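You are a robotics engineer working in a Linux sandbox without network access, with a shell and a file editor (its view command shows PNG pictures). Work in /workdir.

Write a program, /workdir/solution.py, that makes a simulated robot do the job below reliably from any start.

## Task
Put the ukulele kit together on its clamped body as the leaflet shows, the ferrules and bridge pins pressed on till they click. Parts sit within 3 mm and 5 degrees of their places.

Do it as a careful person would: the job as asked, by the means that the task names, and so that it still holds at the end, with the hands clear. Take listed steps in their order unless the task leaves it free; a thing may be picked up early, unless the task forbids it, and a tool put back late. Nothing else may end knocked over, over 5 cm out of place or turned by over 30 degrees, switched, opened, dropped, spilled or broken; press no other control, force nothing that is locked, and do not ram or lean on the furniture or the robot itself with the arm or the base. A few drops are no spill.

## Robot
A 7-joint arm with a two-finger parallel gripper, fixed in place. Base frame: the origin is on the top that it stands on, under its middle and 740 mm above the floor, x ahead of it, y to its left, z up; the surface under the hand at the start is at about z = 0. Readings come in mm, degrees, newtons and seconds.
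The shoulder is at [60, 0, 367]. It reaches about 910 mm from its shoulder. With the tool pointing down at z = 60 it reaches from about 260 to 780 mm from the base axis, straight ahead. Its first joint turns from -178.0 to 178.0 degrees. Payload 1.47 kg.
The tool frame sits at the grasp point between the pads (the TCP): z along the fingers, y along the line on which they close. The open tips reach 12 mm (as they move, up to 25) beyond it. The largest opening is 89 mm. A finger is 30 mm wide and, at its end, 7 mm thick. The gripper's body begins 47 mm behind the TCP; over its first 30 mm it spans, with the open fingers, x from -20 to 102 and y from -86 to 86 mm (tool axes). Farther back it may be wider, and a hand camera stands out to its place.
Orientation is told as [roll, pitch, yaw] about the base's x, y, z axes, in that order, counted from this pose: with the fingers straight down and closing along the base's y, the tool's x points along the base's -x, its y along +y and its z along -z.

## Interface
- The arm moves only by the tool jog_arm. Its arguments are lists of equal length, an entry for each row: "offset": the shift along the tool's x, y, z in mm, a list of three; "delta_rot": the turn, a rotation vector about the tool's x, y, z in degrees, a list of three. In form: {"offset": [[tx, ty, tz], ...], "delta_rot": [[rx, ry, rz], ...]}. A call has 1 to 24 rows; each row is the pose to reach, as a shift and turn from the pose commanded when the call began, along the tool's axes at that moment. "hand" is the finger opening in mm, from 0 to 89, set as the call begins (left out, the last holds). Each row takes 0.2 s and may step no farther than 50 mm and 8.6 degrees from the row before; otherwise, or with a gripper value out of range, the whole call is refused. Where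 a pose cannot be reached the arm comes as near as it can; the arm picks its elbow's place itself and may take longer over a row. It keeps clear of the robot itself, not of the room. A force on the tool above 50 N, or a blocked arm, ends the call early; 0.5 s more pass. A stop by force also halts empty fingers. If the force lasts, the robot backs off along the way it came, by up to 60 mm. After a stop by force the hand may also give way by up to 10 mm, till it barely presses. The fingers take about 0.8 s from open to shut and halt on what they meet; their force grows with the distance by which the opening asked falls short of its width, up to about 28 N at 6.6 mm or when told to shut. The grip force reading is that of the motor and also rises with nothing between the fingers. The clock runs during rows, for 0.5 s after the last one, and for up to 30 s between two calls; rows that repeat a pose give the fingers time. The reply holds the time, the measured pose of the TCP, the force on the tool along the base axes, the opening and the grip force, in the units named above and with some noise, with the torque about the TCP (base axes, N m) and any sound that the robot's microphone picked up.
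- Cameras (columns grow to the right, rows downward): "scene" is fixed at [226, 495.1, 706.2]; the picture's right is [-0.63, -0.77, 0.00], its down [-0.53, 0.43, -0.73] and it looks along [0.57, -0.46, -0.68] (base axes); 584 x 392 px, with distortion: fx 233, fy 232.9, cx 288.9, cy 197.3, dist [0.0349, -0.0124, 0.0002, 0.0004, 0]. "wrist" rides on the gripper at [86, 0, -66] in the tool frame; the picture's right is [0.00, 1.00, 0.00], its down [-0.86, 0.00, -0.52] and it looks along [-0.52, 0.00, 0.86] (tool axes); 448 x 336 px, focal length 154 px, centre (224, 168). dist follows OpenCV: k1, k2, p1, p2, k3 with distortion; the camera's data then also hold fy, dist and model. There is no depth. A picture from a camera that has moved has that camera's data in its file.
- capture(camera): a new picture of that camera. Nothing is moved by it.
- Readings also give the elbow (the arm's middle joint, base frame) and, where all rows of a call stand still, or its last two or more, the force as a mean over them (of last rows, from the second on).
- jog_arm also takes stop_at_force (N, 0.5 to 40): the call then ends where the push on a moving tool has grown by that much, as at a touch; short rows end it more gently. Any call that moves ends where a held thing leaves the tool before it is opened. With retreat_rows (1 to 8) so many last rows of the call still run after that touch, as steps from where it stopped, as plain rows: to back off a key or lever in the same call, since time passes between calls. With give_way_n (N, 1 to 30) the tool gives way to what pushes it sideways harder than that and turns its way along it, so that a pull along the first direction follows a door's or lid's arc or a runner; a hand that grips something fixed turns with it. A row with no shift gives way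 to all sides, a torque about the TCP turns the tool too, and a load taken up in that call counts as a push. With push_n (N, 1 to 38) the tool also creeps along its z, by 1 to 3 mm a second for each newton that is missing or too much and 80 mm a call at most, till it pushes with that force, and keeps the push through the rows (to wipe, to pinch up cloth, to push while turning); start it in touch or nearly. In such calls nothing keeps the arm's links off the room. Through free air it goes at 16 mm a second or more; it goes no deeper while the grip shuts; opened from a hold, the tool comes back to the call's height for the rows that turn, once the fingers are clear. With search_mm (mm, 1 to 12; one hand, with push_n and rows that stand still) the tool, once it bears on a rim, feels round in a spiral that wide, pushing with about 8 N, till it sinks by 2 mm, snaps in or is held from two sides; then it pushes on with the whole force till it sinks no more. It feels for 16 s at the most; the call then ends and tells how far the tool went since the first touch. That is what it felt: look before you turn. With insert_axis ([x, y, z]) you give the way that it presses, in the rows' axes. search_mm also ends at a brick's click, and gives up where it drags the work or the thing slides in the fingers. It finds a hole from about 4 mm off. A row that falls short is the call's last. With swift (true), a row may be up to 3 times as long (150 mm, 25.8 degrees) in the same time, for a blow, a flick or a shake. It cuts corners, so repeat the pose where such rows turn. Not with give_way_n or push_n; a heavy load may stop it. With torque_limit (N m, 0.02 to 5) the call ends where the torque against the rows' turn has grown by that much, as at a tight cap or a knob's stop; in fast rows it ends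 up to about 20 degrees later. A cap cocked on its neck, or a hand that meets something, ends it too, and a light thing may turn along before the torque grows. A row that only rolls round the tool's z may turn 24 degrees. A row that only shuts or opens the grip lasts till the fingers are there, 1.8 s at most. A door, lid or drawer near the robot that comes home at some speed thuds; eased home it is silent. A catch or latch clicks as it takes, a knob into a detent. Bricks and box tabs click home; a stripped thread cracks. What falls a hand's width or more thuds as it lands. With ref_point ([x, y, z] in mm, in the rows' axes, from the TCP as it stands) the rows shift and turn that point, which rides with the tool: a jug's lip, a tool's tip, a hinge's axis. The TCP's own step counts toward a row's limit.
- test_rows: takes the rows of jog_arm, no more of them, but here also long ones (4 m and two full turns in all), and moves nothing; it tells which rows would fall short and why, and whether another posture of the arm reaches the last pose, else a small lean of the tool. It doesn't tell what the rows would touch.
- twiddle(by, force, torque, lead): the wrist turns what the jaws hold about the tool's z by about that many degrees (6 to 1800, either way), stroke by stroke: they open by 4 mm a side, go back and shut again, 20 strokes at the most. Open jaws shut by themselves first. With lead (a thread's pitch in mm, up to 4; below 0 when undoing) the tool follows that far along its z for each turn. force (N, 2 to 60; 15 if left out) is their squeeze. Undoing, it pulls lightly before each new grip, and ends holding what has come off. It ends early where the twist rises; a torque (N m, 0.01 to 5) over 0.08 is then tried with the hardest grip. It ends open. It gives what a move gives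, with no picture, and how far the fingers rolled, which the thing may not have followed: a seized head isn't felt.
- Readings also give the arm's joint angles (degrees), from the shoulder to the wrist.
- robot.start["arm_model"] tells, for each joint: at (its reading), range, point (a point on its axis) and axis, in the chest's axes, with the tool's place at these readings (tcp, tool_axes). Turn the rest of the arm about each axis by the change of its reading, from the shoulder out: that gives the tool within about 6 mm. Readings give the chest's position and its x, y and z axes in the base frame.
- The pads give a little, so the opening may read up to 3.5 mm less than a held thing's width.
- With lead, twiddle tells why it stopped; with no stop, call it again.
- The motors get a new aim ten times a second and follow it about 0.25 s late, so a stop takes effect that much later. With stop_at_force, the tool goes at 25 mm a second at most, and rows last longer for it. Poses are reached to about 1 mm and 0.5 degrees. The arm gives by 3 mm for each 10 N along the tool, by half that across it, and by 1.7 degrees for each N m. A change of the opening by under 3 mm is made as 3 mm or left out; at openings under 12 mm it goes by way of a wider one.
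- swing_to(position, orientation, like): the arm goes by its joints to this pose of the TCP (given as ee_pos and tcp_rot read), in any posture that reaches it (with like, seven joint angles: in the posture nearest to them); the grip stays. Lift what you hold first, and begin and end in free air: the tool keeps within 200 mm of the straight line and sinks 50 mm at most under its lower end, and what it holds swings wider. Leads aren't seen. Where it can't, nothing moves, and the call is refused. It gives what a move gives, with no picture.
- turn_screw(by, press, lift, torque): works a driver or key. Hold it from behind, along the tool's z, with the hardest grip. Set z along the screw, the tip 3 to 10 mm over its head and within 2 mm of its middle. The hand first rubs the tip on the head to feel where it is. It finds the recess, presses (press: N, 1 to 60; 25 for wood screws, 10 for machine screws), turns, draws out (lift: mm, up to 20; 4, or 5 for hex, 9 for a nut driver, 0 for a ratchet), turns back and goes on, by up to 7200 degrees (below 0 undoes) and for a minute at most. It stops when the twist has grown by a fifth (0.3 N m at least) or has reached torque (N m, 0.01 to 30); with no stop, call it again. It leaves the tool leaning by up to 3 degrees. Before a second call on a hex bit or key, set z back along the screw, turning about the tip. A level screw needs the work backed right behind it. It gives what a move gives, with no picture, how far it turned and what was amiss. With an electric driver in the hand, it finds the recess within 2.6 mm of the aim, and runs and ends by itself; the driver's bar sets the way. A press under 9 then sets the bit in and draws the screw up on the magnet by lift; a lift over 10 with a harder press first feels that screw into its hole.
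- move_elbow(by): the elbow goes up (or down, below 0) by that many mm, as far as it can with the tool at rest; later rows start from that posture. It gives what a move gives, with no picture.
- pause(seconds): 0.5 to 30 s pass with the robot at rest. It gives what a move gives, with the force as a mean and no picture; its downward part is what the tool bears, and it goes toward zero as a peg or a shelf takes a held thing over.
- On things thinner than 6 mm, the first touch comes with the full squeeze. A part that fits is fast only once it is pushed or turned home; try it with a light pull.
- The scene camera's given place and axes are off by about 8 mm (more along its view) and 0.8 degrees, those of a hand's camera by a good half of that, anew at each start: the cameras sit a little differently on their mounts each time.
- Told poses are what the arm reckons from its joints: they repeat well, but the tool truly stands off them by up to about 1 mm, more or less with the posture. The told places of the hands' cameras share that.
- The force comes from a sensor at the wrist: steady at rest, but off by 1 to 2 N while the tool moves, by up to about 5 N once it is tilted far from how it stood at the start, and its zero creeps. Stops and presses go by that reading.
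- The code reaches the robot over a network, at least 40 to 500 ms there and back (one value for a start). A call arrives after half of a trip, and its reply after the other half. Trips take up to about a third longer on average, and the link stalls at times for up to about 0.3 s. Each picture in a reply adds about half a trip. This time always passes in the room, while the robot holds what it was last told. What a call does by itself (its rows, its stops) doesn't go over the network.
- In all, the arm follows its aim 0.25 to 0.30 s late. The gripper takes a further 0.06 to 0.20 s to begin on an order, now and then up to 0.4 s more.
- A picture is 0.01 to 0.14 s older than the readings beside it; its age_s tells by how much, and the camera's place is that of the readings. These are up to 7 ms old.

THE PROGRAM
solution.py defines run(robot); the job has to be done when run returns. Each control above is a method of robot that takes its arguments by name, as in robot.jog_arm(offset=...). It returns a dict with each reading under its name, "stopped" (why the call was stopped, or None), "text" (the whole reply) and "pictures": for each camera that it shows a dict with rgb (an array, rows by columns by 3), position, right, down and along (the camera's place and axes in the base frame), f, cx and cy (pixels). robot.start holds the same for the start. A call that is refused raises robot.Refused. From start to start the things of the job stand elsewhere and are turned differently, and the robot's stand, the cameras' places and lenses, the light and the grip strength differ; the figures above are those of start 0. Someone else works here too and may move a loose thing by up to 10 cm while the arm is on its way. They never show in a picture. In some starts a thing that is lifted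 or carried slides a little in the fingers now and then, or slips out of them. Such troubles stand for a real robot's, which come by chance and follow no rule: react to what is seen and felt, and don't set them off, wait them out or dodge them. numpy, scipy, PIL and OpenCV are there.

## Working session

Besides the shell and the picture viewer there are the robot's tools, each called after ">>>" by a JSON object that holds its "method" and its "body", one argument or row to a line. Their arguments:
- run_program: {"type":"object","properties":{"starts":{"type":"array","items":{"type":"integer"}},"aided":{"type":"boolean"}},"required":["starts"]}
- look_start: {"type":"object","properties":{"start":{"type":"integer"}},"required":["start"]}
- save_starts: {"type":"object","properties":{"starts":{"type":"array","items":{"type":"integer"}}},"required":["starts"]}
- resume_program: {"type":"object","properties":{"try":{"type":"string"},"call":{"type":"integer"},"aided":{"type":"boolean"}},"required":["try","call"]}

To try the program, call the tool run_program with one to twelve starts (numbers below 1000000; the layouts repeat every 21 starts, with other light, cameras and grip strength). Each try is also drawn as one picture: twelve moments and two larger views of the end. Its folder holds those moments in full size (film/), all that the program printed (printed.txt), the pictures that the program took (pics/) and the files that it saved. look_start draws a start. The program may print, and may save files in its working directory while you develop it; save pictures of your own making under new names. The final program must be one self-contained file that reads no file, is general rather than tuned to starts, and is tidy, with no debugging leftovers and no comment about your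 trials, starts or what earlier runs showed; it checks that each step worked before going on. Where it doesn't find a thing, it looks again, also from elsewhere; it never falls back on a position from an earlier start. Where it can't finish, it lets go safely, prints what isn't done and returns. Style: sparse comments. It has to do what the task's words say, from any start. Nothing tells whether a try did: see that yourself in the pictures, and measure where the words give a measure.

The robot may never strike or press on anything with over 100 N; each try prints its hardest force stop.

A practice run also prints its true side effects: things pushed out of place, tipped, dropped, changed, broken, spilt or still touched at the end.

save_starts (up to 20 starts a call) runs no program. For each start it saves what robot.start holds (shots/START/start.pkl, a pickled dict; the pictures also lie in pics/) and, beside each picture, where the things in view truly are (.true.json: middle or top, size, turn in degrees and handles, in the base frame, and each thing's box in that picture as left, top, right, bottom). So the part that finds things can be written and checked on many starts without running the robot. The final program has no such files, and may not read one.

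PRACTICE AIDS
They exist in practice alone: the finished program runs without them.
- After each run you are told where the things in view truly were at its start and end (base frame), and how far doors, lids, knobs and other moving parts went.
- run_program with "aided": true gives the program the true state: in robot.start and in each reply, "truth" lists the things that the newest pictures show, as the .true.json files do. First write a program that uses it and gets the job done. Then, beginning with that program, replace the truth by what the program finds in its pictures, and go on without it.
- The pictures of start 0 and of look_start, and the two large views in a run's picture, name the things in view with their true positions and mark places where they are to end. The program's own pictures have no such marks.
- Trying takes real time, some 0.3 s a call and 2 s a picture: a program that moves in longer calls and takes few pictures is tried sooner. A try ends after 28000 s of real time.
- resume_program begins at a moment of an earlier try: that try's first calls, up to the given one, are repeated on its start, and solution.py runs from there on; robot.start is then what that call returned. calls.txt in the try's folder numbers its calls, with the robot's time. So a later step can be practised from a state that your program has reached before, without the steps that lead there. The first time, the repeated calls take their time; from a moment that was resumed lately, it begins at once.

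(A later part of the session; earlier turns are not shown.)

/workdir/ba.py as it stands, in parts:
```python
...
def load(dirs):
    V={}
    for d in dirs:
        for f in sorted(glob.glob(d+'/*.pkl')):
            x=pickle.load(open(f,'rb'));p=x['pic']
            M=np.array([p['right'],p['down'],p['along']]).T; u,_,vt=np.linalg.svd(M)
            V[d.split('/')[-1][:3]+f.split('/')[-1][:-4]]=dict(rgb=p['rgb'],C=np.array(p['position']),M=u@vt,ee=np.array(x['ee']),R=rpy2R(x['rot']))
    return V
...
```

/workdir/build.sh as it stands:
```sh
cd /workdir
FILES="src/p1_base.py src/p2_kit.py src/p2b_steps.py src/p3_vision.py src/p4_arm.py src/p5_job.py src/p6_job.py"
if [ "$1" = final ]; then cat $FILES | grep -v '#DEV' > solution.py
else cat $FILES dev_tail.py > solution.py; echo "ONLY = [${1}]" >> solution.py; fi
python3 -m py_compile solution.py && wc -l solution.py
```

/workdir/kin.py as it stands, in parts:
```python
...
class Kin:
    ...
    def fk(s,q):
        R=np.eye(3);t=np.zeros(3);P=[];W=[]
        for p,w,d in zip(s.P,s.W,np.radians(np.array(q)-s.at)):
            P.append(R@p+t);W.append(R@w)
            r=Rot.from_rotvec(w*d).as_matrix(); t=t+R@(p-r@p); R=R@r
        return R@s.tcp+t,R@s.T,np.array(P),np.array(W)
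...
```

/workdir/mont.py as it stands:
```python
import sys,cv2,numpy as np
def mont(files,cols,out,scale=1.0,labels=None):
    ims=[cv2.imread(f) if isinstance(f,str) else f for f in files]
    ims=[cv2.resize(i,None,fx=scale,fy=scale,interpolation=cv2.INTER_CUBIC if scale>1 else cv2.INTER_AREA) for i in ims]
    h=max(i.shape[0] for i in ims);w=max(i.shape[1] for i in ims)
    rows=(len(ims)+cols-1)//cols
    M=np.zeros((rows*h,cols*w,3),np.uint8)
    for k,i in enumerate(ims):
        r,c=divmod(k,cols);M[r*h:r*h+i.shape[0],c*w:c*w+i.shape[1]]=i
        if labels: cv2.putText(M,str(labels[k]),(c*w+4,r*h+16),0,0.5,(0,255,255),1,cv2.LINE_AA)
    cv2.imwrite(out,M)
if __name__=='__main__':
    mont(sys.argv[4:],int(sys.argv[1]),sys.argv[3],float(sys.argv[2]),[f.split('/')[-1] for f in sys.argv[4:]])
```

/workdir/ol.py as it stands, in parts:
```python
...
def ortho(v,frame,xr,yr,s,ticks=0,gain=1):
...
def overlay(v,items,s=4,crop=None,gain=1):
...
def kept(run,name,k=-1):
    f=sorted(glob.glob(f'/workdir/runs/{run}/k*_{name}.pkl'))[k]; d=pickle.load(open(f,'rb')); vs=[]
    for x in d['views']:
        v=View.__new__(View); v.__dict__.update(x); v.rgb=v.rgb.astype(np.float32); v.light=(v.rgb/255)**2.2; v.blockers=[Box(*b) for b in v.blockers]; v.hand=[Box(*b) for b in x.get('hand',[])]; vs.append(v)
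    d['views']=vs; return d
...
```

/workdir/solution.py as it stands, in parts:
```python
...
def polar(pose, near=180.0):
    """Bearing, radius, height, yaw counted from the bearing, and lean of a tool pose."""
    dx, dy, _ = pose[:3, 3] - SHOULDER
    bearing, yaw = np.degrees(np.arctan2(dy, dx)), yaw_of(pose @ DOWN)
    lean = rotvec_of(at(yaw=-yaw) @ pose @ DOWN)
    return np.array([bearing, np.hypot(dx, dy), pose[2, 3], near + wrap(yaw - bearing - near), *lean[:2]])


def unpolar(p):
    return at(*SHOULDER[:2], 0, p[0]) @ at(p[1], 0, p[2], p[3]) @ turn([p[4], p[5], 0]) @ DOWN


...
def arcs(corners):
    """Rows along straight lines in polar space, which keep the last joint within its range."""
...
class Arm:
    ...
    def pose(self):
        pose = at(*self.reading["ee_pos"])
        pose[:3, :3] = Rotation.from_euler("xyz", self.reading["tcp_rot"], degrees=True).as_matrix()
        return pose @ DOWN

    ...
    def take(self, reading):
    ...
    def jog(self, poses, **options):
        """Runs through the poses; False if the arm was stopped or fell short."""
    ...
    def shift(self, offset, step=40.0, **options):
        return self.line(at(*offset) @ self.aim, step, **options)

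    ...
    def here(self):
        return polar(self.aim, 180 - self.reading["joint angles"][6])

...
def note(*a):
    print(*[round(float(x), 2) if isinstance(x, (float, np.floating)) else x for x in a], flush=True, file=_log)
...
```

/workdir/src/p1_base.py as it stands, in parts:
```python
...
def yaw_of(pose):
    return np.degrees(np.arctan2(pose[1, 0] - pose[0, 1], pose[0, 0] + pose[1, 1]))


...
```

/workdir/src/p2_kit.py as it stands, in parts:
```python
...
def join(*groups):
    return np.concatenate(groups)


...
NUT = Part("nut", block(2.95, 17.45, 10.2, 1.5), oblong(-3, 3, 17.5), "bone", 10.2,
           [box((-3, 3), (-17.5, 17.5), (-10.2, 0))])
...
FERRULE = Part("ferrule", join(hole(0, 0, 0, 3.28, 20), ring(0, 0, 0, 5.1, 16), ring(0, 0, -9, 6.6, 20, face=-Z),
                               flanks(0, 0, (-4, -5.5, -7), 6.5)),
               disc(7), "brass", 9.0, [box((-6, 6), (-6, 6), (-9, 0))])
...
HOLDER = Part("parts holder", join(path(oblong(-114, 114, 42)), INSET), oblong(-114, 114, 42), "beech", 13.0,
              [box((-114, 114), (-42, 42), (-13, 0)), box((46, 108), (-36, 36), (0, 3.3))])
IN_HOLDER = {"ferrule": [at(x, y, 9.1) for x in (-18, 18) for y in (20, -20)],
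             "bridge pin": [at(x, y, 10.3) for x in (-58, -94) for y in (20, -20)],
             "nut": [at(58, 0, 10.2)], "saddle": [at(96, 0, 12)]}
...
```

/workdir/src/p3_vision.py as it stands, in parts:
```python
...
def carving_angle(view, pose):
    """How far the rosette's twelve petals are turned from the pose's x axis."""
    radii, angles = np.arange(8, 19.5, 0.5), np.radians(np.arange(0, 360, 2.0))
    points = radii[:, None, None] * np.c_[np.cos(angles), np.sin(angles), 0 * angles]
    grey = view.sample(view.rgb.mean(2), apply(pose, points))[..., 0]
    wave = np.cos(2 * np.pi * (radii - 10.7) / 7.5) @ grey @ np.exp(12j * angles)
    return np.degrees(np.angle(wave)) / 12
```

View /workdir/v/a.png

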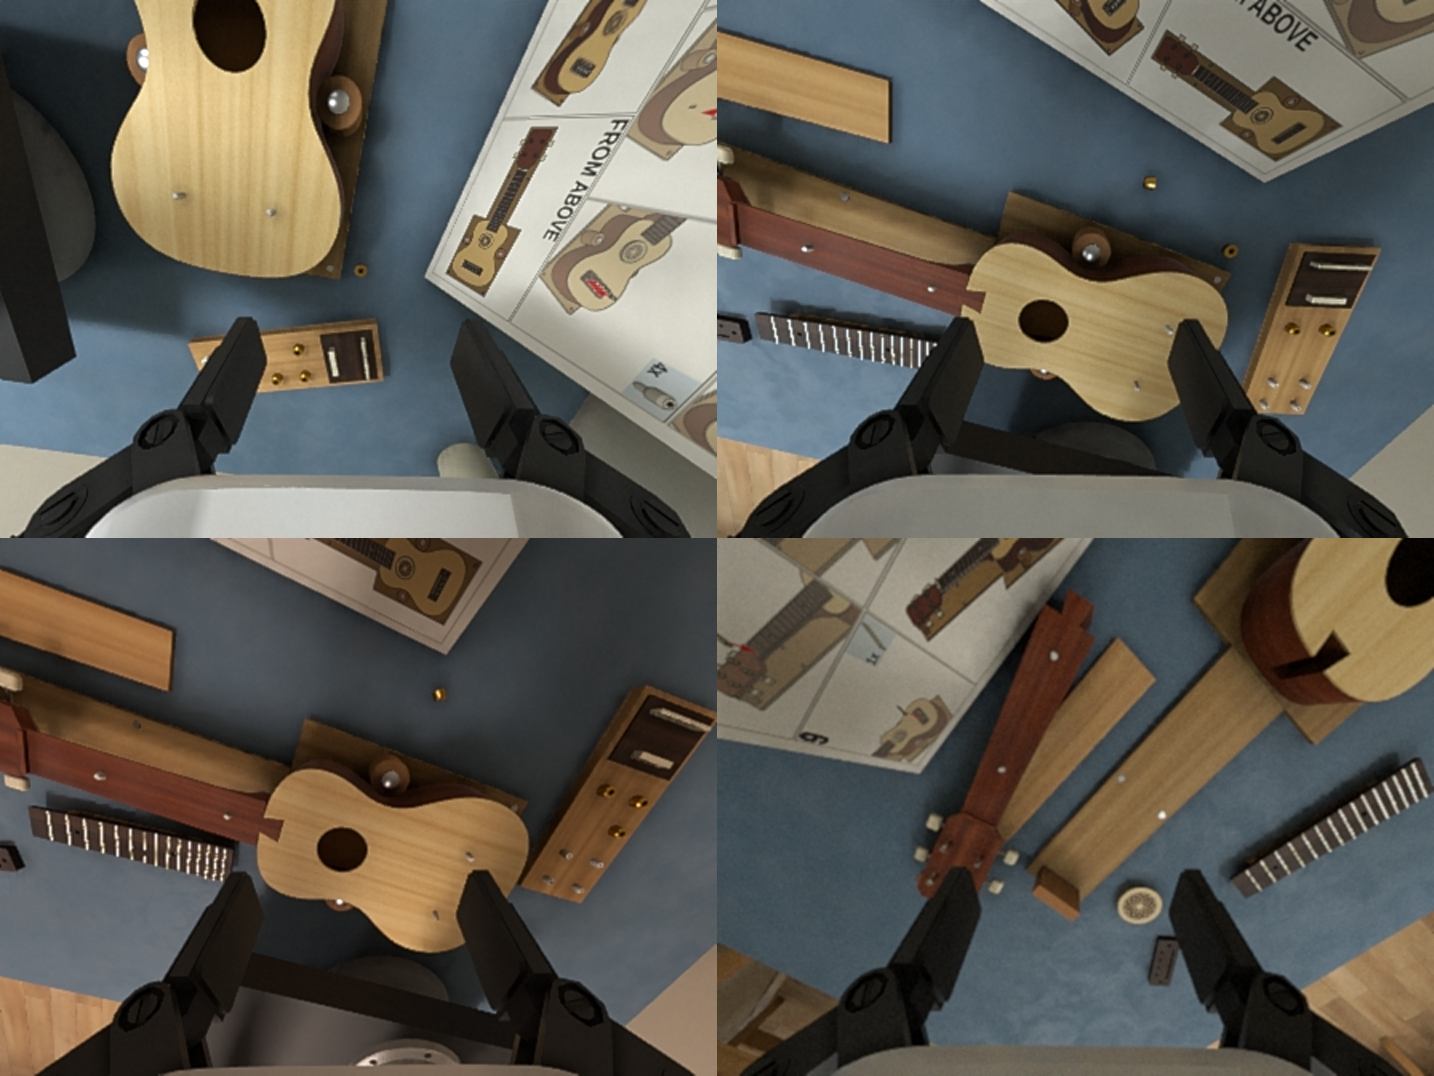

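```bash
cd /workdir; cat kin.py | head -60; python3 -c "
import pickle
s=pickle.load(open('shots/0/start.pkl','rb')); print(s.keys()); print(s['arm_model'])"
```

```text
import numpy as np,pickle
from lib0 import *
class Kin:
    def __init__(s,start):
        m=start['arm_model']; s.at=np.array(m['at']); s.P=np.array(m['point'])+start['chest position']; s.W=np.array(m['axis']); s.W/=np.linalg.norm(s.W,axis=1)[:,None]
        s.tcp=np.array(m['tcp'])+start['chest position']; s.T=np.array(m['tool_axes']).T; s.lim=np.array(m['range'])
    def fk(s,q):
        R=np.eye(3);t=np.zeros(3);P=[];W=[]
        for p,w,d in zip(s.P,s.W,np.radians(np.array(q)-s.at)):
            P.append(R@p+t);W.append(R@w)
            r=Rot.from_rotvec(w*d).as_matrix(); t=t+R@(p-r@p); R=R@r
        return R@s.tcp+t,R@s.T,np.array(P),np.array(W)
if __name__=='__main__':
    np.set_printoptions(suppress=True,precision=2)
    for i in (0,13):
        k=Kin(pickle.load(open(f'shots/{i}/start.pkl','rb')))
        for x in k.fk(np.zeros(7)): print(x)
    for q in ([11.0, -23.5, -19.7, 169.3, -14.7, 33.7, -175.1],[135.2, -97.3, -101.4, 135.4, -73.0, 87.2, -89.9]): print(k.fk(q)[0])
dict_keys(['stopped', 'text', 'time_s', 'ee_pos', 'tcp_rot', 'contact_force', 'torque', 'width', 'gripper_force', 'joint angles', 'elbow', 'chest position', 'chest axes', 'pictures', 'arm_model'])
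{'at': [-74.35, -16.72, 5.36, 136.91, 2.02, 59.63, 109.99], 'range': [[-175.0, 175.0], [-116.0, 118.0], [-175.0, 175.0], [-3.0, 181.0], [-175.0, 175.0], [-95.0, 178.0], [-175.0, 175.0]], 'point': [[60.0, 0.0, 0.0], [60.0, 0.0, 0.0], [37.3, 81.2, 280.7], [55.5, 34.3, 295.7], [171.7, -279.8, 190.0], [171.7, -279.8, 190.0], [197.8, -351.4, 93.2]], 'axis': [[0.0, 0.0, 1.0], [0.9629, 0.2698, 0.0], [-0.0776, 0.277, 0.9577], [0.9346, 0.3547, -0.0268], [0.2938, -0.8123, -0.5038], [0.9411, 0.3382, 0.0036], [0.004, -0.0007, -1.0]], 'slides': [False, False, False, False, False, False, False], 'tcp': [198.4, -351.5, -56.6], 'tool_axes': [[-1.0, 0.0039, -0.004], [0.0039, 1.0, -0.0006], [0.004, -0.0007, -1.0]]}
```

```bash
cd /workdir && cat > t2.py <<'E'
from ol import *
import json
ims=[]
d=kept('014_start4','nut_src')
for v in d['views']:
    ims.append(overlay(v,[(HOLDER.edges,d['source']),(NUT.edges,d['source']@IN_HOLDER['nut'][0])],2))
d=kept('014_start4','ferrule4_src')
for v in d['views']:
    ims.append(overlay(v,[(FERRULE.edges,d['source']@IN_HOLDER['ferrule'][3])],8,(56,56)))
d=kept('014_start2','rosette_src')
for v in d['views']:
    print(carving_angle(v,d['source']),yaw_of(d['source']))
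    ims.append(cv2.resize(ortho(v,d['source'],(-32,32),(-32,32),7),(448,448)))
cv2.imwrite('v/a.png',np.vstack([np.hstack(ims[:2])[100:600],np.hstack(ims[2:])]))
t=json.load(open(glob.glob('shots/2/pics/*scene*.true.json')[0]))
print([ (k) for k in (t if isinstance(t,list) else t.values()) if 'rosette' in str(k)])
E
python3 t2.py
```

```text
0.0633073339847955 -99.004645729182
0.2181020596673586 -99.004645729182
[[{'name': 'ukulele neck', 'centre': [398.0, 499.0, 31.0], 'size': [314.0, 99.0, 49.0], 'yaw': -89.0, 'tilt': 0, 'foot_top_z': [6.0, 55.0], 'box': [201, 242, 242, 374]}, {'name': 'fretboard', 'centre': [105.0, 344.0, 15.0], 'size': [209.0, 45.0, 5.0], 'yaw': -72.0, 'tilt': 0, 'foot_top_z': [12.0, 17.0], 'box': [299, 207, 340, 272]}, {'name': 'bridge', 'centre': [112.0, 544.0, 5.0], 'size': [30.0, 84.0, 9.0], 'yaw': 1.0, 'tilt': 0, 'foot_top_z': [0.0, 9.0], 'box': [318, 292, 334, 327]}, {'name': 'carved rosette', 'centre': [184.0, 528.0, 6.0], 'size': [54.0, 54.0, 12.0], 'yaw': -69.0, 'tilt': 0, 'foot_top_z': [0.0, 12.0], 'box': [291, 294, 310, 316]}, {'name': 'bone nut', 'centre': [421.0, -79.0, 18.0], 'size': [6.0, 35.0, 10.0], 'yaw': 14.0, 'tilt': 0, 'foot_top_z': [13.0, 24.0]}, {'name': 'bone saddle', 'centre': [458.0, -70.0, 19.0], 'size': [3.0, 54.0, 12.0], 'yaw': 14.0, 'tilt': 0, 'foot_top_z': [13.0, 25.0]}, {'name': 'bridge pin', 'centre': [268.0, -96.0, 14.0], 'size': [8.0, 8.0, 19.0], 'yaw': -76.0, 'tilt': 0, 'foot_top_z': [5.0, 23.0]}, {'name': 'brass ferrule', 'centre': [342.0, -78.0, 18.0], 'size': [14.0, 14.0, 9.0], 'yaw': -76.0, 'tilt': 0, 'foot_top_z': [13.0, 22.0]}, {'name': 'brass ferrule', 'centre': [352.0, -116.0, 18.0], 'size': [14.0, 14.0, 9.0], 'yaw': -76.0, 'tilt': 0, 'foot_top_z': [13.0, 22.0]}, {'name': 'bridge pin', 'centre': [303.0, -87.0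, 14.0], 'size': [8.0, 8.0, 19.0], 'yaw': -76.0, 'tilt': 0, 'foot_top_z': [5.0, 23.0]}, {'name': 'brass ferrule', 'centre': [377.0, -69.0, 18.0], 'size': [14.0, 14.0, 9.0], 'yaw': -76.0, 'tilt': 0, 'foot_top_z': [13.0, 22.0]}, {'name': 'bridge pin', 'centre': [313.0, -126.0, 14.0], 'size': [8.0, 8.0, 19.0], 'yaw': -76.0, 'tilt': 0, 'foot_top_z': [5.0, 23.0]}, {'name': 'brass ferrule', 'centre': [387.0, -108.0, 18.0], 'size': [14.0, 14.0, 9.0], 'yaw': -76.0, 'tilt': 0, 'foot_top_z': [13.0, 22.0]}, {'name': 'leaflet', 'centre': [585.0, 309.0, 133.0], 'size': [420.0, 193.0, 265.0], 'yaw': -94.0, 'tilt': 0, 'foot_top_z': [0.0, 265.0], 'box': [31, 160, 207, 330]}, {'name': 'neck rest', 'centre': [398.0, 496.0, 14.0], 'size': [325.0, 50.0, 28.0], 'yaw': -89.0, 'tilt': 0, 'foot_top_z': [0.0, 28.0], 'box': [217, 242, 234, 369]}]]
```

View /workdir/v/a.png

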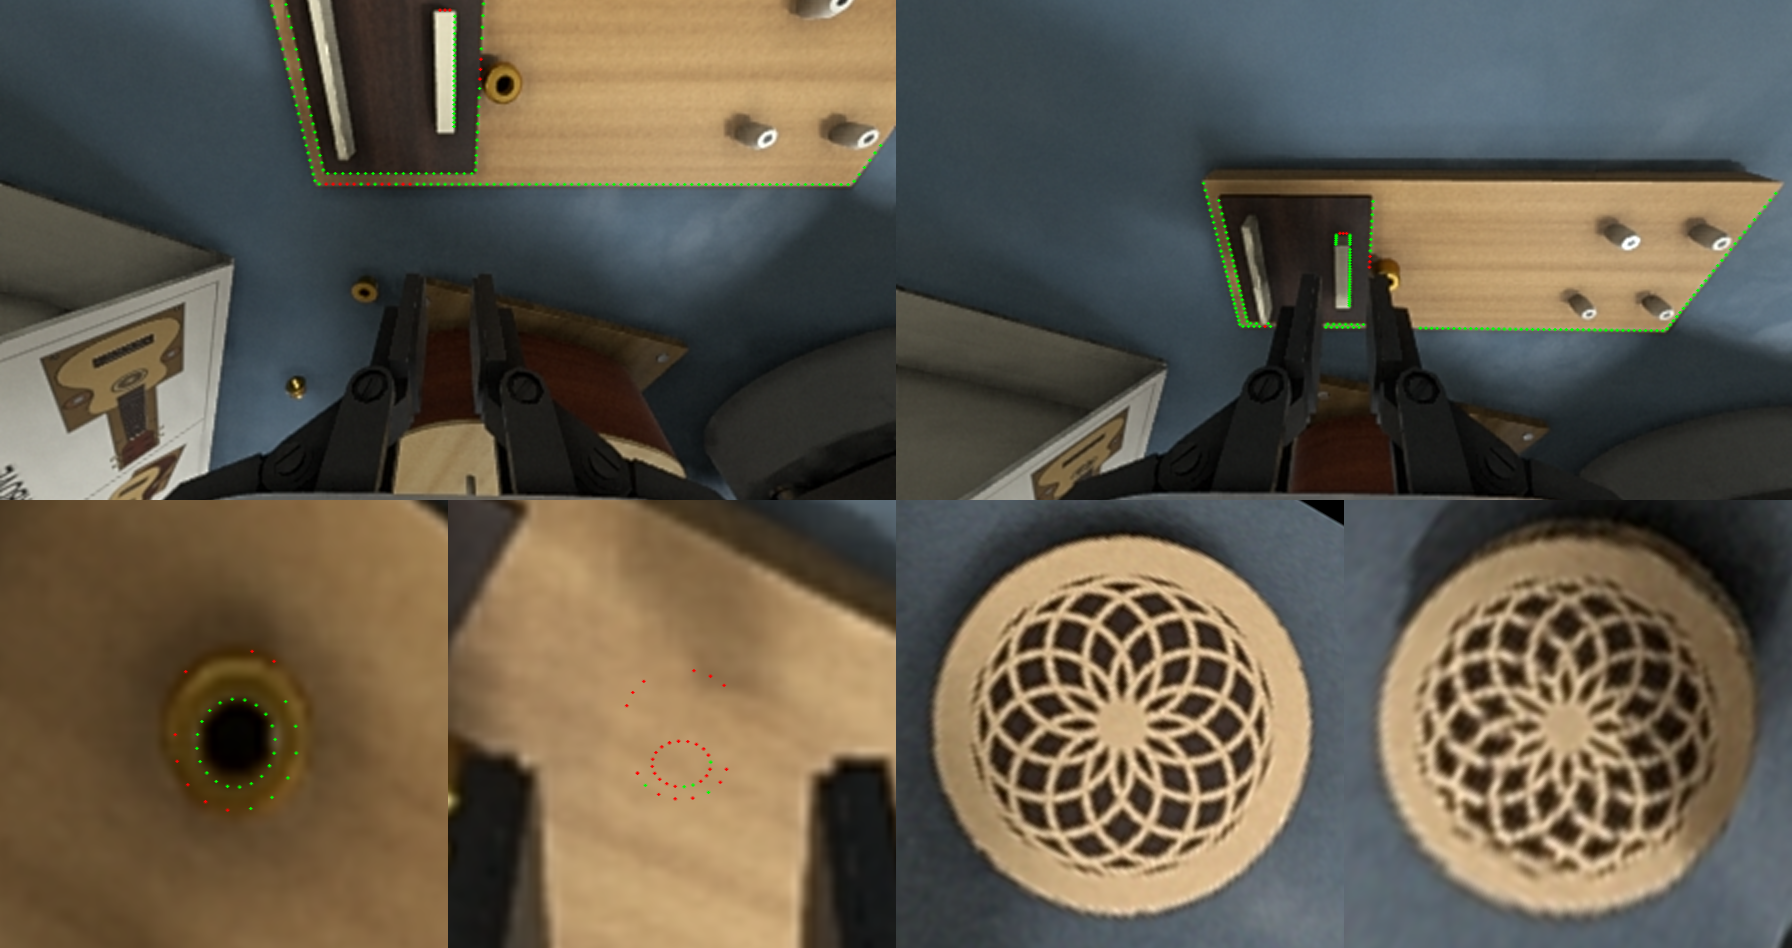

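```bash
cd /workdir && cat > exp1.py <<'E'
def run(robot):
    arm = Arm(robot)
    def J(tag): note(tag, np.round(arm.reading["joint angles"]).astype(int), arm.reading["time_s"], arm.pose[:3,3].round(), arm.reading["stopped"] or "")
    arm.shift((0,0,60))
    def go(p):
        arm.jog(arcs([arm.here(), np.array(p,float)]) + [unpolar(p)]*2)
    def canon():
        q = list(arm.reading["joint angles"]); b = polar(arm.pose)[0]
        like = [b, q[1]*np.cos(np.radians(q[2])), 0, q[3], 0, q[5], 180 - polar(arm.pose)[3]]
        try:
            arm.take(robot.swing_to(position=arm.reading["ee_pos"], orientation=arm.reading["tcp_rot"], like=[float(x) for x in like])); arm.aim = arm.pose
            J("  swing")
        except robot.Refused as e: note("refused", str(e)[:200])
    for r in (230, 300, 370, 450, 560):
        go([-60, r, 300, 180, 0, 0]); J(f"r{r} start"); canon()
        go([-60, r, 130, 180, 0, 0]); J(" low")
        go([-60, r, 300, 180, 0, 0]); J(" high")
        go([-60, r, 300, 260, 0, 0]); J(" roll")
        go([0, r, 300, 260, 0, 0]); J(" +60")
        go([60, r, 300, 180, 0, 0]); J(" +120")
        arm.take(robot.move_elbow(by=400)); J(" elbow"); arm.aim = arm.pose
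        canon()
    note(arm.reading["text"])
E
sh build.sh && cat exp1.py >> solution.py
```

```text
1291 solution.py
```

>>> {"method": "run_program", "body": {
  "starts": [1]
}}

```text
start 1: the program ran to its end; ended at 140 s after 49 calls; force stops 0; side effects: none; picture: runs/015_start1/film.png
truly, at the start (base frame, mm): ukulele neck middle [661.0, 104.0, 31.0], turned -141.0 degrees; fretboard middle [244.0, 131.0, 15.0], turned -124.0 degrees; bridge middle [429.0, 299.0, 5.0], turned -47.0 degrees; carved rosette middle [578.0, 287.0, 6.0], turned -171.0 degrees; bone nut middle [171.0, -396.0, 18.0], turned -58.0 degrees; bone saddle middle [191.0, -428.0, 19.0], turned -58.0 degrees; neck rest middle [658.0, 102.0, 14.0], turned -141.0 degrees; leaflet middle [681.0, -168.0, 133.0], turned -133.0 degrees
truly, at the end (base frame, mm): ukulele neck middle [661.0, 104.0, 31.0], turned -141.0 degrees; fretboard middle [244.0, 131.0, 15.0], turned -124.0 degrees; bridge middle [429.0, 299.0, 5.0], turned -47.0 degrees; carved rosette middle [578.0, 287.0, 6.0], turned -171.0 degrees
```

```bash
cd /workdir && sed 's/  */ /g' runs/015_start1/log.txt | cut -c1-140 | head -50
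```

```text
r230 start [-22 -60 -32 160 -28 78 27] 10.0 [ 175.00 -199.00 300.00] 
refused it found no way there; nothing moved
 low [-21 -28 -55 174 -47 32 30] 13.0 [ 175.00 -199.00 130.00] 
 high [-22 -60 -31 160 -28 78 27] 15.4 [ 175.00 -199.00 300.00] 
 roll [ -3 -73 -43 158 -41 90 -38] 19.0 [ 174.00 -199.00 300.00] 
 +60 [ 39 -60 -32 159 -28 78 -52] 22.1 [290.00 0.00 300.00] 
 +120 [ 58 -51 2 161 2 70 -2] 25.1 [175.00 200.00 299.00] 
 elbow [ 58 -51 2 161 2 70 -2] 26.5 [175.00 200.00 300.00] 
 swing [ 59 -51 1 161 1 70 -1] 27.7 [175.00 200.00 300.00] 
r300 start [-14 -43 -40 150 -28 69 25] 32.4 [ 211.00 -260.00 301.00] 
 swing [-67 -33 6 151 4 62 -4] 34.8 [ 211.00 -260.00 301.00] 
 low [-66 -6 6 164 2 22 -2] 37.2 [ 210.00 -260.00 130.00] 
 high [-66 -33 5 151 4 62 -3] 39.6 [ 210.00 -260.00 300.00] 
 roll [-49 -33 -10 151 -6 62 -75] 43.2 [ 210.00 -260.00 300.00] 
 +60 [-14 -34 13 151 8 62 -88] 46.2 [359.00 1.00 299.00] 
 +120 [ 10 -46 43 149 31 71 -28] 49.2 [208.00 260.00 300.00] 
 elbow [ 38 -35 20 151 12 63 -11] 50.9 [209.00 259.00 300.00] 
 swing [ 59 -33 2 151 1 62 -1] 52.6 [209.00 259.00 300.00] 
r370 start [ -8 -27 -48 138 -22 62 18] 57.8 [ 244.00 -321.00 300.00] 
 swing [-61 -17 1 139 0 58 -1] 60.0 [ 244.00 -321.00 300.00] 
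 low [-60 5 0 150 1 25 0] 62.5 [ 246.00 -320.00 130.00] 
 high [-62 -18 1 140 1 58 0] 65.0 [ 245.00 -320.00 300.00] 
 roll [-49 -18 -10 140 -4 58 -77] 68.6 [ 245.00 -320.00 300.00] 
 +60 [-17 -18 16 139 6 58 -84] 72.0 [431.00 1.00 301.00] 
 +120 [ 2 -30 52 138 26 63 -22] 75.5 [246.00 321.00 300.00] 
 elbow [ 39 -19 20 139 7 58 -6] 77.5 [246.00 321.00 301.00] 
 swing [ 58 -18 2 140 0 58 -1] 79.0 [247.00 321.00 300.00] 
r450 start [ -3 -4 -56 124 -3 59 2] 86.1 [ 284.00 -390.00 300.00] 
 swing [-57 -2 -4 124 0 58 0] 88.6 [ 283.00 -390.00 300.00] 
 low [-59 16 -1 133 1 30 -1] 91.0 [ 285.00 -389.00 130.00] 
 high [-57 -2 -3 124 0 58 0] 93.5 [ 285.00 -389.00 300.00] 
 roll [-54 -2 -6 124 0 58 -80] 97.3 [ 286.00 -390.00 300.00] 
 +60 [-22 -2 21 124 1 58 -81] 101.2 [511.00 0.00 300.00] 
 +120 [ -1 -4 60 124 4 58 -4] 105.2 [285.00 390.00 301.00] 
 elbow [ -1 -4 60 124 4 58 -4] 106.5 [285.00 390.00 301.00] 
 swing [ 51 -2 9 124 0 58 -1] 109.0 [285.00 390.00 300.00] 
r560 start [-24 24 -44 97 18 66 -12] 117.3 [ 340.00 -486.00 299.00] 
 swing [-58 19 -2 97 1 64 0] 119.4 [ 339.00 -486.00 300.00] 
 low [-58 32 -3 107 2 41 -1] 121.8 [ 340.00 -484.00 130.00] 
 high [-56 18 -4 98 1 64 -1] 124.3 [ 340.00 -485.00 300.00] 
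 roll [-66 18 7 98 -3 64 -78] 127.9 [ 340.00 -484.00 299.00] 
 +60 [-28 21 33 98 -13 65 -71] 132.1 [619.00 1.00 299.00] 
 +120 [ 24 24 43 97 -17 66 12] 136.3 [338.00 485.00 299.00] 
 elbow [ 34 21 31 98 -12 65 8] 137.9 [338.00 485.00 300.00] 
 swing [59 18 2 98 0 64 0] 139.7 [338.00 485.00 299.00] 
time_s: 139.7
ee_pos: [338.3, 485.0, 299.3]
tcp_rot: [-0.2, -0.2, -119.7]
contact_force: [0.0, 0.2, 0.1]
torque: [-0.02, 0.01, 0.0]
```

```bash
cd /workdir && cat > t2.py <<'E'
from kin import *
np.set_printoptions(suppress=True,precision=0)
k=Kin(pickle.load(open('shots/1/start.pkl','rb')))
for a,b in (([-14,-43,-40,150,-28,69,25],[-67,-33,6,151,4,62,-4]),([-8,-27,-48,138,-22,62,18],[-61,-17,1,139,0,58,-1]),([-3,-4,-56,124,-3,59,2],[-57,-2,-4,124,0,58,0]),([-24,24,-44,97,18,66,-12],[-58,19,-2,97,1,64,0]),([-21,-28,-55,174,-47,32,30],[-60,-15,0,175,0,20,0])):
    a,b=np.array(a,float),np.array(b,float)
    pa,Ra=k.fk(a)[:2];pb,Rb=k.fk(b)[:2];pm,Rm=k.fk((a+b)/2)[:2]
    print(pa,pm-(pa+pb)/2,np.degrees(Rot.from_matrix(Ra.T@Rm).as_rotvec()))
E
python3 t2.py
```

```text
[ 210. -255.  297.] [-3.  2. 19.] [-0.  2.  0.]
[ 244. -324.  305.] [-2. -1. 18.] [-1.  2. -0.]
[ 286. -384.  300.] [ 0. -1.  4.] [-1.  1.  1.]
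[ 333. -490.  303.] [ -3.   2. -13.] [ 0. -2. -0.]
[ 172. -201.  130.] [ 2. -6. 11.] [-0.  1. -0.]
```

```bash
cd /workdir && cat > t2.py <<'E'
import re,glob,sys
def nums(s): return [float(x) for x in re.findall(r'-?\d+\.?\d*',s)]
for f in sorted(glob.glob('runs/01[34]*/log.txt')):
    for blk in open(f).read().split('===== ')[1:]:
        k=0
        for l in blk.splitlines():
            if l.startswith('in hand'):
                n=nums(l); k+=1
                if k<=2 and (max(map(abs,n[2:5]))>0.9 or max(map(abs,n[5:]))>1.2 or n[0]<0.6): print(f[5:16],blk.split('\n')[0][:14],k,n)
E
python3 t2.py; grep -h '^item' runs/014*/log.txt | awk '$3>80 && $3<90 {printf "%s(%s %s %s) ", $2,$4,$5,$6}' | cut -c1-1200
```

```text
013_start18 neck 40.2 1 [0.91, 156.0, 0.04, 0.05, 0.13, 0.18, 0.11, 0.03, -0.05, 0.41, -0.07, -0.03, 0.07, 0.05, 104.6, -0.01, 12.77]
013_start18 neck 40.2 2 [0.9, 155.0, 0.04, 0.04, 0.13, 0.18, 0.1, 0.03, 0.03, 0.44, 0.48, -0.02, -0.19, 0.04, 104.68, -0.05, 12.21]
013_start18 ferrule 1 122. 1 [1.0, 16.0, 0.14, 0.17, 0.1, 0.1, 0.1, 0.01, 0.28, -0.13, -0.0, 0.0, 0.0, 0.0, -0.04, -0.02, 18.29]
013_start18 ferrule 1 122. 2 [1.0, 16.0, 0.14, 0.16, 0.1, 0.1, 0.1, 0.01, 0.25, -0.22, -0.0, 0.0, 0.0, 0.0, -0.1, -0.08, 18.29]
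013_start3/ neck 42.2 1 [0.92, 184.0, 0.04, 0.04, 0.09, 0.18, 0.08, 0.02, 0.04, 0.44, -0.01, 0.03, 0.08, 0.11, 105.1, -0.32, 12.95]
013_start3/ neck 42.2 2 [0.92, 184.0, 0.04, 0.03, 0.11, 0.17, 0.08, 0.02, -0.0, 0.49, 0.44, 0.07, -0.16, 0.11, 105.06, -0.37, 12.49]
013_start3/ ferrule 1 120. 1 [1.0, 16.0, 0.17, 0.14, 0.1, 0.1, 0.1, 0.01, -0.13, 0.19, -0.0, 0.0, 0.0, -0.0, 0.09, -0.15, 18.94]
013_start3/ ferrule 1 120. 2 [1.0, 16.0, 0.16, 0.14, 0.1, 0.1, 0.1, 0.01, -0.04, 0.15, -0.0, 0.0, 0.0, -0.0, -0.02, -0.13, 18.94]
013_start3/ ferrule 2 222. 1 [1.0, 16.0, 0.16, 0.14, 0.1, 0.1, 0.1, 0.01, -0.1, -0.35, -0.0, -0.0, 0.0, 0.0, 0.17, -0.07, 18.74]
013_start3/ ferrule 2 222. 2 [0.81, 16.0, 0.2, 0.17, 0.1, 0.1, 0.1, 0.01, -0.25, -0.48, -0.0, -0.0, 0.0, 0.0, 0.36, -0.11, 18.74]
013_start3/ ferrule 3 320. 1 [1.0, 16.0, 0.14, 0.18, 0.1, 0.1, 0.1, 0.01, -0.32, -0.15, -0.0, -0.0, -0.0, 0.0, 0.26, -0.16, 19.04]
013_start3/ ferrule 3 320. 2 [0.94, 16.0, 0.15, 0.19, 0.1, 0.1, 0.1, 0.01, -0.29, -0.11, -0.0, 0.0, -0.0, 0.0, 0.31, -0.13, 19.04]
013_start3/ ferrule 4 421. 1 [1.0, 16.0, 0.17, 0.14, 0.1, 0.1, 0.1, 0.01, -0.28, -0.31, -0.0, 0.0, 0.0, -0.0, -0.15, -0.15, 17.92]
013_start3/ ferrule 4 421. 2 [1.0, 16.0, 0.17, 0.14, 0.1, 0.1, 0.1, 0.01, -0.26, -0.33, -0.0, 0.0, 0.0, -0.0, -0.17, -0.15, 17.92]
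013_start3/ fretboard 509. 1 [0.86, 316.0, 0.04, 0.04, 0.06, 0.16, 0.05, 0.03, 0.11, -0.14, -0.07, 0.04, 0.01, 0.04, -8.69, -0.18, 20.3]
013_start3/ fretboard 509. 2 [0.9, 316.0, 0.05, 0.04, 0.07, 0.15, 0.05, 0.03, 0.2, -0.13, -0.11, 0.05, -0.12, 0.02, -8.77, -0.16, 20.35]
013_start3/ nut 577.2 1 [0.78, 9.0, 0.34, 0.28, 0.1, 0.1, 0.1, 0.98, 0.16, 1.36, 0.0, -0.0, -0.0, 0.04, -1.55, -0.02, 20.83]
013_start3/ nut 577.2 2 [1.0, 17.0, 0.31, 0.26, 0.1, 0.1, 0.1, 0.98, 0.23, 0.5, -0.0, -0.01, 0.0, 0.05, -0.68, -0.09, 20.84]
013_start3/ rosette 646.4 1 [0.96, 46.0, 0.12, 0.12, 0.1, 0.1, 0.1, 0.01, -0.29, -0.19, 0.02, 0.0, -0.05, 0.0, 0.32, -0.11, 19.01]
013_start3/ rosette 646.4 2 [0.88, 48.0, 0.15, 0.13, 0.09, 0.1, 0.09, 0.01, -0.4, -0.32, 0.05, -0.01, -0.07, 0.0, 0.43, -0.24, 18.98]
013_start3/ bridge 716.4 1 [0.97, 145.0, 0.04, 0.2, 0.19, 0.13, 0.5, 0.09, -0.54, -0.53, -0.06, 0.02, -0.15, 0.5, -0.24, -0.39, 17.56]
013_start3/ bridge 716.4 2 [0.95, 145.0, 0.04, 0.21, 0.2, 0.13, 0.54, 0.09, -0.55, -0.52, -0.08, 0.06, -0.19, 0.41, -0.23, -0.41, 17.57]
013_start3/ bridge pin 1 7 1 [1.0, 12.0, 0.17, 0.21, 0.1, 0.1, 0.1, 0.01, -0.22, -0.79, 0.0, -0.0, 0.0, 0.0, 8.27, -0.41, 18.2]
013_start3/ bridge pin 1 7 2 [1.0, 12.0, 0.13, 0.19, 0.1, 0.1, 0.1, 0.01, -0.01, -0.15, -0.0, 0.0, -0.0, 0.0, 8.9, -0.2, 18.21]
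013_start3/ bridge pin 2 8 1 [0.75, 12.0, 0.19, 0.28, 0.1, 0.1, 0.1, 0.01, -0.87, -0.96, 0.01, -0.0, -0.0, 0.0, 7.58, -0.42, 17.77]
013_start3/ bridge pin 2 8 2 [1.0, 12.0, 0.13, 0.18, 0.1, 0.1, 0.1, 0.01, -0.75, 0.08, -0.0, 0.0, 0.0, 0.0, 8.62, -0.3, 17.77]
013_start3/ bridge pin 3 9 1 [0.92, 12.0, 0.17, 0.23, 0.1, 0.1, 0.1, 0.01, -0.57, -0.42, 0.0, -0.0, -0.0, 0.0, 9.07, -0.37, 17.54]
013_start3/ bridge pin 3 9 2 [1.0, 12.0, 0.13, 0.19, 0.1, 0.1, 0.1, 0.01, -0.28, 0.14, -0.0, 0.0, 0.0, 0.0, 9.63, -0.09, 17.54]
013_start3/ bridge pin 4 1 1 [1.0, 12.0, 0.14, 0.18, 0.1, 0.1, 0.1, 0.01, 0.0, 0.03, 0.0, 0.0, 0.0, -0.0, 9.37, -0.28, 17.05]
013_start3/ bridge pin 4 1 2 [1.0, 12.0, 0.15, 0.21, 0.1, 0.1, 0.1, 0.01, 0.18, -0.23, 0.0, -0.0, -0.0, -0.0, 9.1, -0.1, 17.06]
013_start3/ saddle 1082.5 1 [0.01, 70.0, 0.11, 1.5, 0.1, 0.1, 0.1, 0.24, -0.2, 0.03, -0.04, 0.0, 0.04, 0.3, 4.67, -0.18, 17.19]
013_start3/ saddle 1082.5 2 [0.78, 69.0, 0.12, 1.5, 0.1, 0.1, 0.1, 0.27, 1.27, -0.07, 0.0, -0.0, -0.01, -0.86, 6.14, -0.07, 17.15]
014_start0/ neck 41.0 2 [0.89, 220.0, -0.04, -0.05, 1.45, 0.05, 5.37, 0.05]
014_start1/ bridge pin 1 8 1 [0.64, 28.0, -3.15, 0.09, 4.07, -0.0, -0.02, 0.01]
014_start1/ bridge pin 1 8 2 [0.71, 28.0, -1.43, -0.12, 1.78, 0.01, -0.03, -0.01]
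014_start1/ bridge pin 2 9 1 [0.72, 29.0, 1.43, -0.01, -0.3, -0.0, -0.01, -0.0]
014_start1/ bridge pin 3 1 1 [0.71, 28.0, -1.59, -0.13, 2.7, 0.03, -0.03, -0.01]
014_start5/ bridge 144.0 1 [0.86, 152.0, -3.58, -0.39, -2.56, 0.34, 1.24, -0.3]
014_start6/ ferrule 3 221. 1 [0.91, 35.0, -0.29, 0.01, -1.4, -0.0, 0.02, -0.0]
014_start8/ bridge pin 2 7 1 [0.54, 28.0, 0.16, -0.32, 0.43, 0.03, 0.01, -0.02]
0.62([ 1.78 -0.20) 0.75([ 1.07 -0.08) 0.75([ 0.06 0.06) 0.9([-0.16 -0.05 -0.03) 0.85([-0.12 0.06 -0.02) 0.86([-0.18 0.06 -0.02) 0.89([ 0.09 0.15) 0.86([-0.35 -0.15 -0.02) 0.78([-0.08 0.15 -0.03) 0.84([ 0.03 0.15) 0.72([ 0.09 -0.11) 0.85([-0.16 -0.05 -0.02) 0.76([ 0.07 0.10) 0.47([-0.21 -0.13 -0.01) 0.66([-0.37 0.18 -0.04) 0.73([-0.10 0.14 0.01) 0.92([-0.21 0.22 0.02) 0.79([-0.04 -0.06 -0.01) 0.84([-0.18 -0.01 -0.01) 0.75([-0.15 0.15 0.01) 0.79([-0.05 -0.06 0.02) 0.74([-0.07 0.20 -0.01) 0.7([ 0.07 -0.12) 
```

```bash
cd /workdir && cat > t2.py <<'E'
import re,glob
def nums(s): return [float(x) for x in re.findall(r'-?\d+\.?\d*',s)]
for f in sorted(glob.glob('runs/014*/log.txt')):
    for blk in open(f).read().split('===== ')[1:]:
        if not blk.startswith('ferrule') or 'press' not in blk: continue
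        out=[f[5:15].replace('start',''),blk[8]]
        for l in blk.splitlines():
            if l.startswith('down'): n=nums(l); out.append('[%.1f]'%n[2])
            if 'snap' in l and 'short' not in l: out.append('SNAP')
            if 'short' in l: out.append('short')
            if 'left the' in l: out.append('LEFT')
            if l.startswith('press'): n=nums(l); out.append('p%d: w%.1f h%.1f F%s'%(n[0],n[1],n[2],n[3:]))
            if l.startswith('TROUBLE'): out.append('XXX')
        print(' '.join(out)[:210])
E
python3 t2.py
```

```text
014_0 1 [15.3] [7.8] [1.0] p3: w9.2 h-1.4 F[-0.2, -0.2, 0.4] SNAP short p30: w6.0 h-3.0 F[-8.5, -3.0, 23.4] LEFT XXX
014_1 1 [9.8] [1.9] [0.6] p3: w9.2 h0.8 F[0.0, 0.2, 0.6] SNAP short p30: w6.0 h-0.4 F[-9.9, -2.0, 26.0] LEFT
014_1 2 [10.2] [1.9] [1.2] p3: w8.0 h1.0 F[0.3, 0.4, 0.5] SNAP p30: w8.0 h-0.4 F[-0.8, -0.1, 2.9]
014_1 3 [9.6] [1.9] [1.1] p3: w8.0 h0.8 F[0.3, 0.5, 0.4] SNAP p30: w8.0 h-0.5 F[-1.5, 0.3, 2.8]
014_1 4 [9.8] [1.6] [0.8] p3: w9.2 h0.7 F[0.4, 0.8, 0.4] SNAP p30: w6.0 h-0.6 F[0.3, 0.6, 1.2] LEFT
014_2 1 [10.2] [2.1] [1.7] [1.5] p3: w6.0 h1.2 F[0.7, -0.4, 0.4] SNAP short p30: w9.2 h-0.7 F[-4.1, -10.3, 26.2] short
014_2 2 [9.4] [1.8] [1.7] [1.8] p3: w9.2 h0.6 F[0.9, -0.4, 0.5] SNAP short p30: w9.6 h-0.9 F[-3.8, -11.3, 25.7] short
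014_2 3 [9.3] [1.4] p3: w8.1 h0.9 F[0.0, -1.0, 0.5] SNAP short p30: w9.2 h-0.9 F[-5.9, -11.1, 27.0] short
014_2 4 [9.4] [1.0] p3: w8.1 h0.4 F[0.5, -0.2, 0.6] SNAP p30: w7.5 h-0.7 F[-0.1, -1.6, 3.0]
014_4 3 [10.0] [1.9] [1.4] [1.4] p3: w9.2 h0.9 F[0.1, -0.3, 0.9] SNAP short p30: w8.9 h-0.8 F[-3.8, -6.7, 24.6] short
014_6 2 [10.3] [1.9] [1.5] [1.5] p3: w8.0 h0.8 F[0.1, 0.2, 0.3] SNAP short p30: w9.1 h-1.3 F[-2.7, -9.2, 24.8] short
014_6 3 short [10.1] [1.7] [0.9] p3: w9.1 h0.3 F[0.1, -0.5, 0.5] SNAP short p30: w5.9 h-1.1 F[-5.1, -8.8, 26.1] LEFT
014_6 4 [8.9] [1.3] p3: w8.8 h0.6 F[0.3, -0.2, 0.0] SNAP p30: w5.9 h-0.2 F[0.4, 0.1, -0.2]
014_8 1 [14.1] [5.7] [0.8] p3: w9.2 h0.9 F[-0.1, -0.1, 0.5] SNAP short p30: w6.0 h-0.8 F[-3.6, -8.3, 25.1] LEFT
014_8 2 [10.2] [1.6] [1.0] p3: w10.0 h0.6 F[-0.3, 0.0, 0.7] SNAP p30: w6.0 h-0.2 F[-1.4, -1.5, 3.5] LEFT
014_8 3 [10.0] [1.5] [0.8] p3: w9.2 h0.8 F[-0.2, -0.2, 0.7] SNAP short p30: w6.0 h-0.6 F[-4.4, -9.8, 26.4] LEFT
014_8 4 [10.3] [2.4] [0.8] p3: w10.0 h0.3 F[-0.5, -0.5, 1.1] SNAP short p30: w6.0 h-0.9 F[-5.3, -10.5, 28.1] LEFT
```

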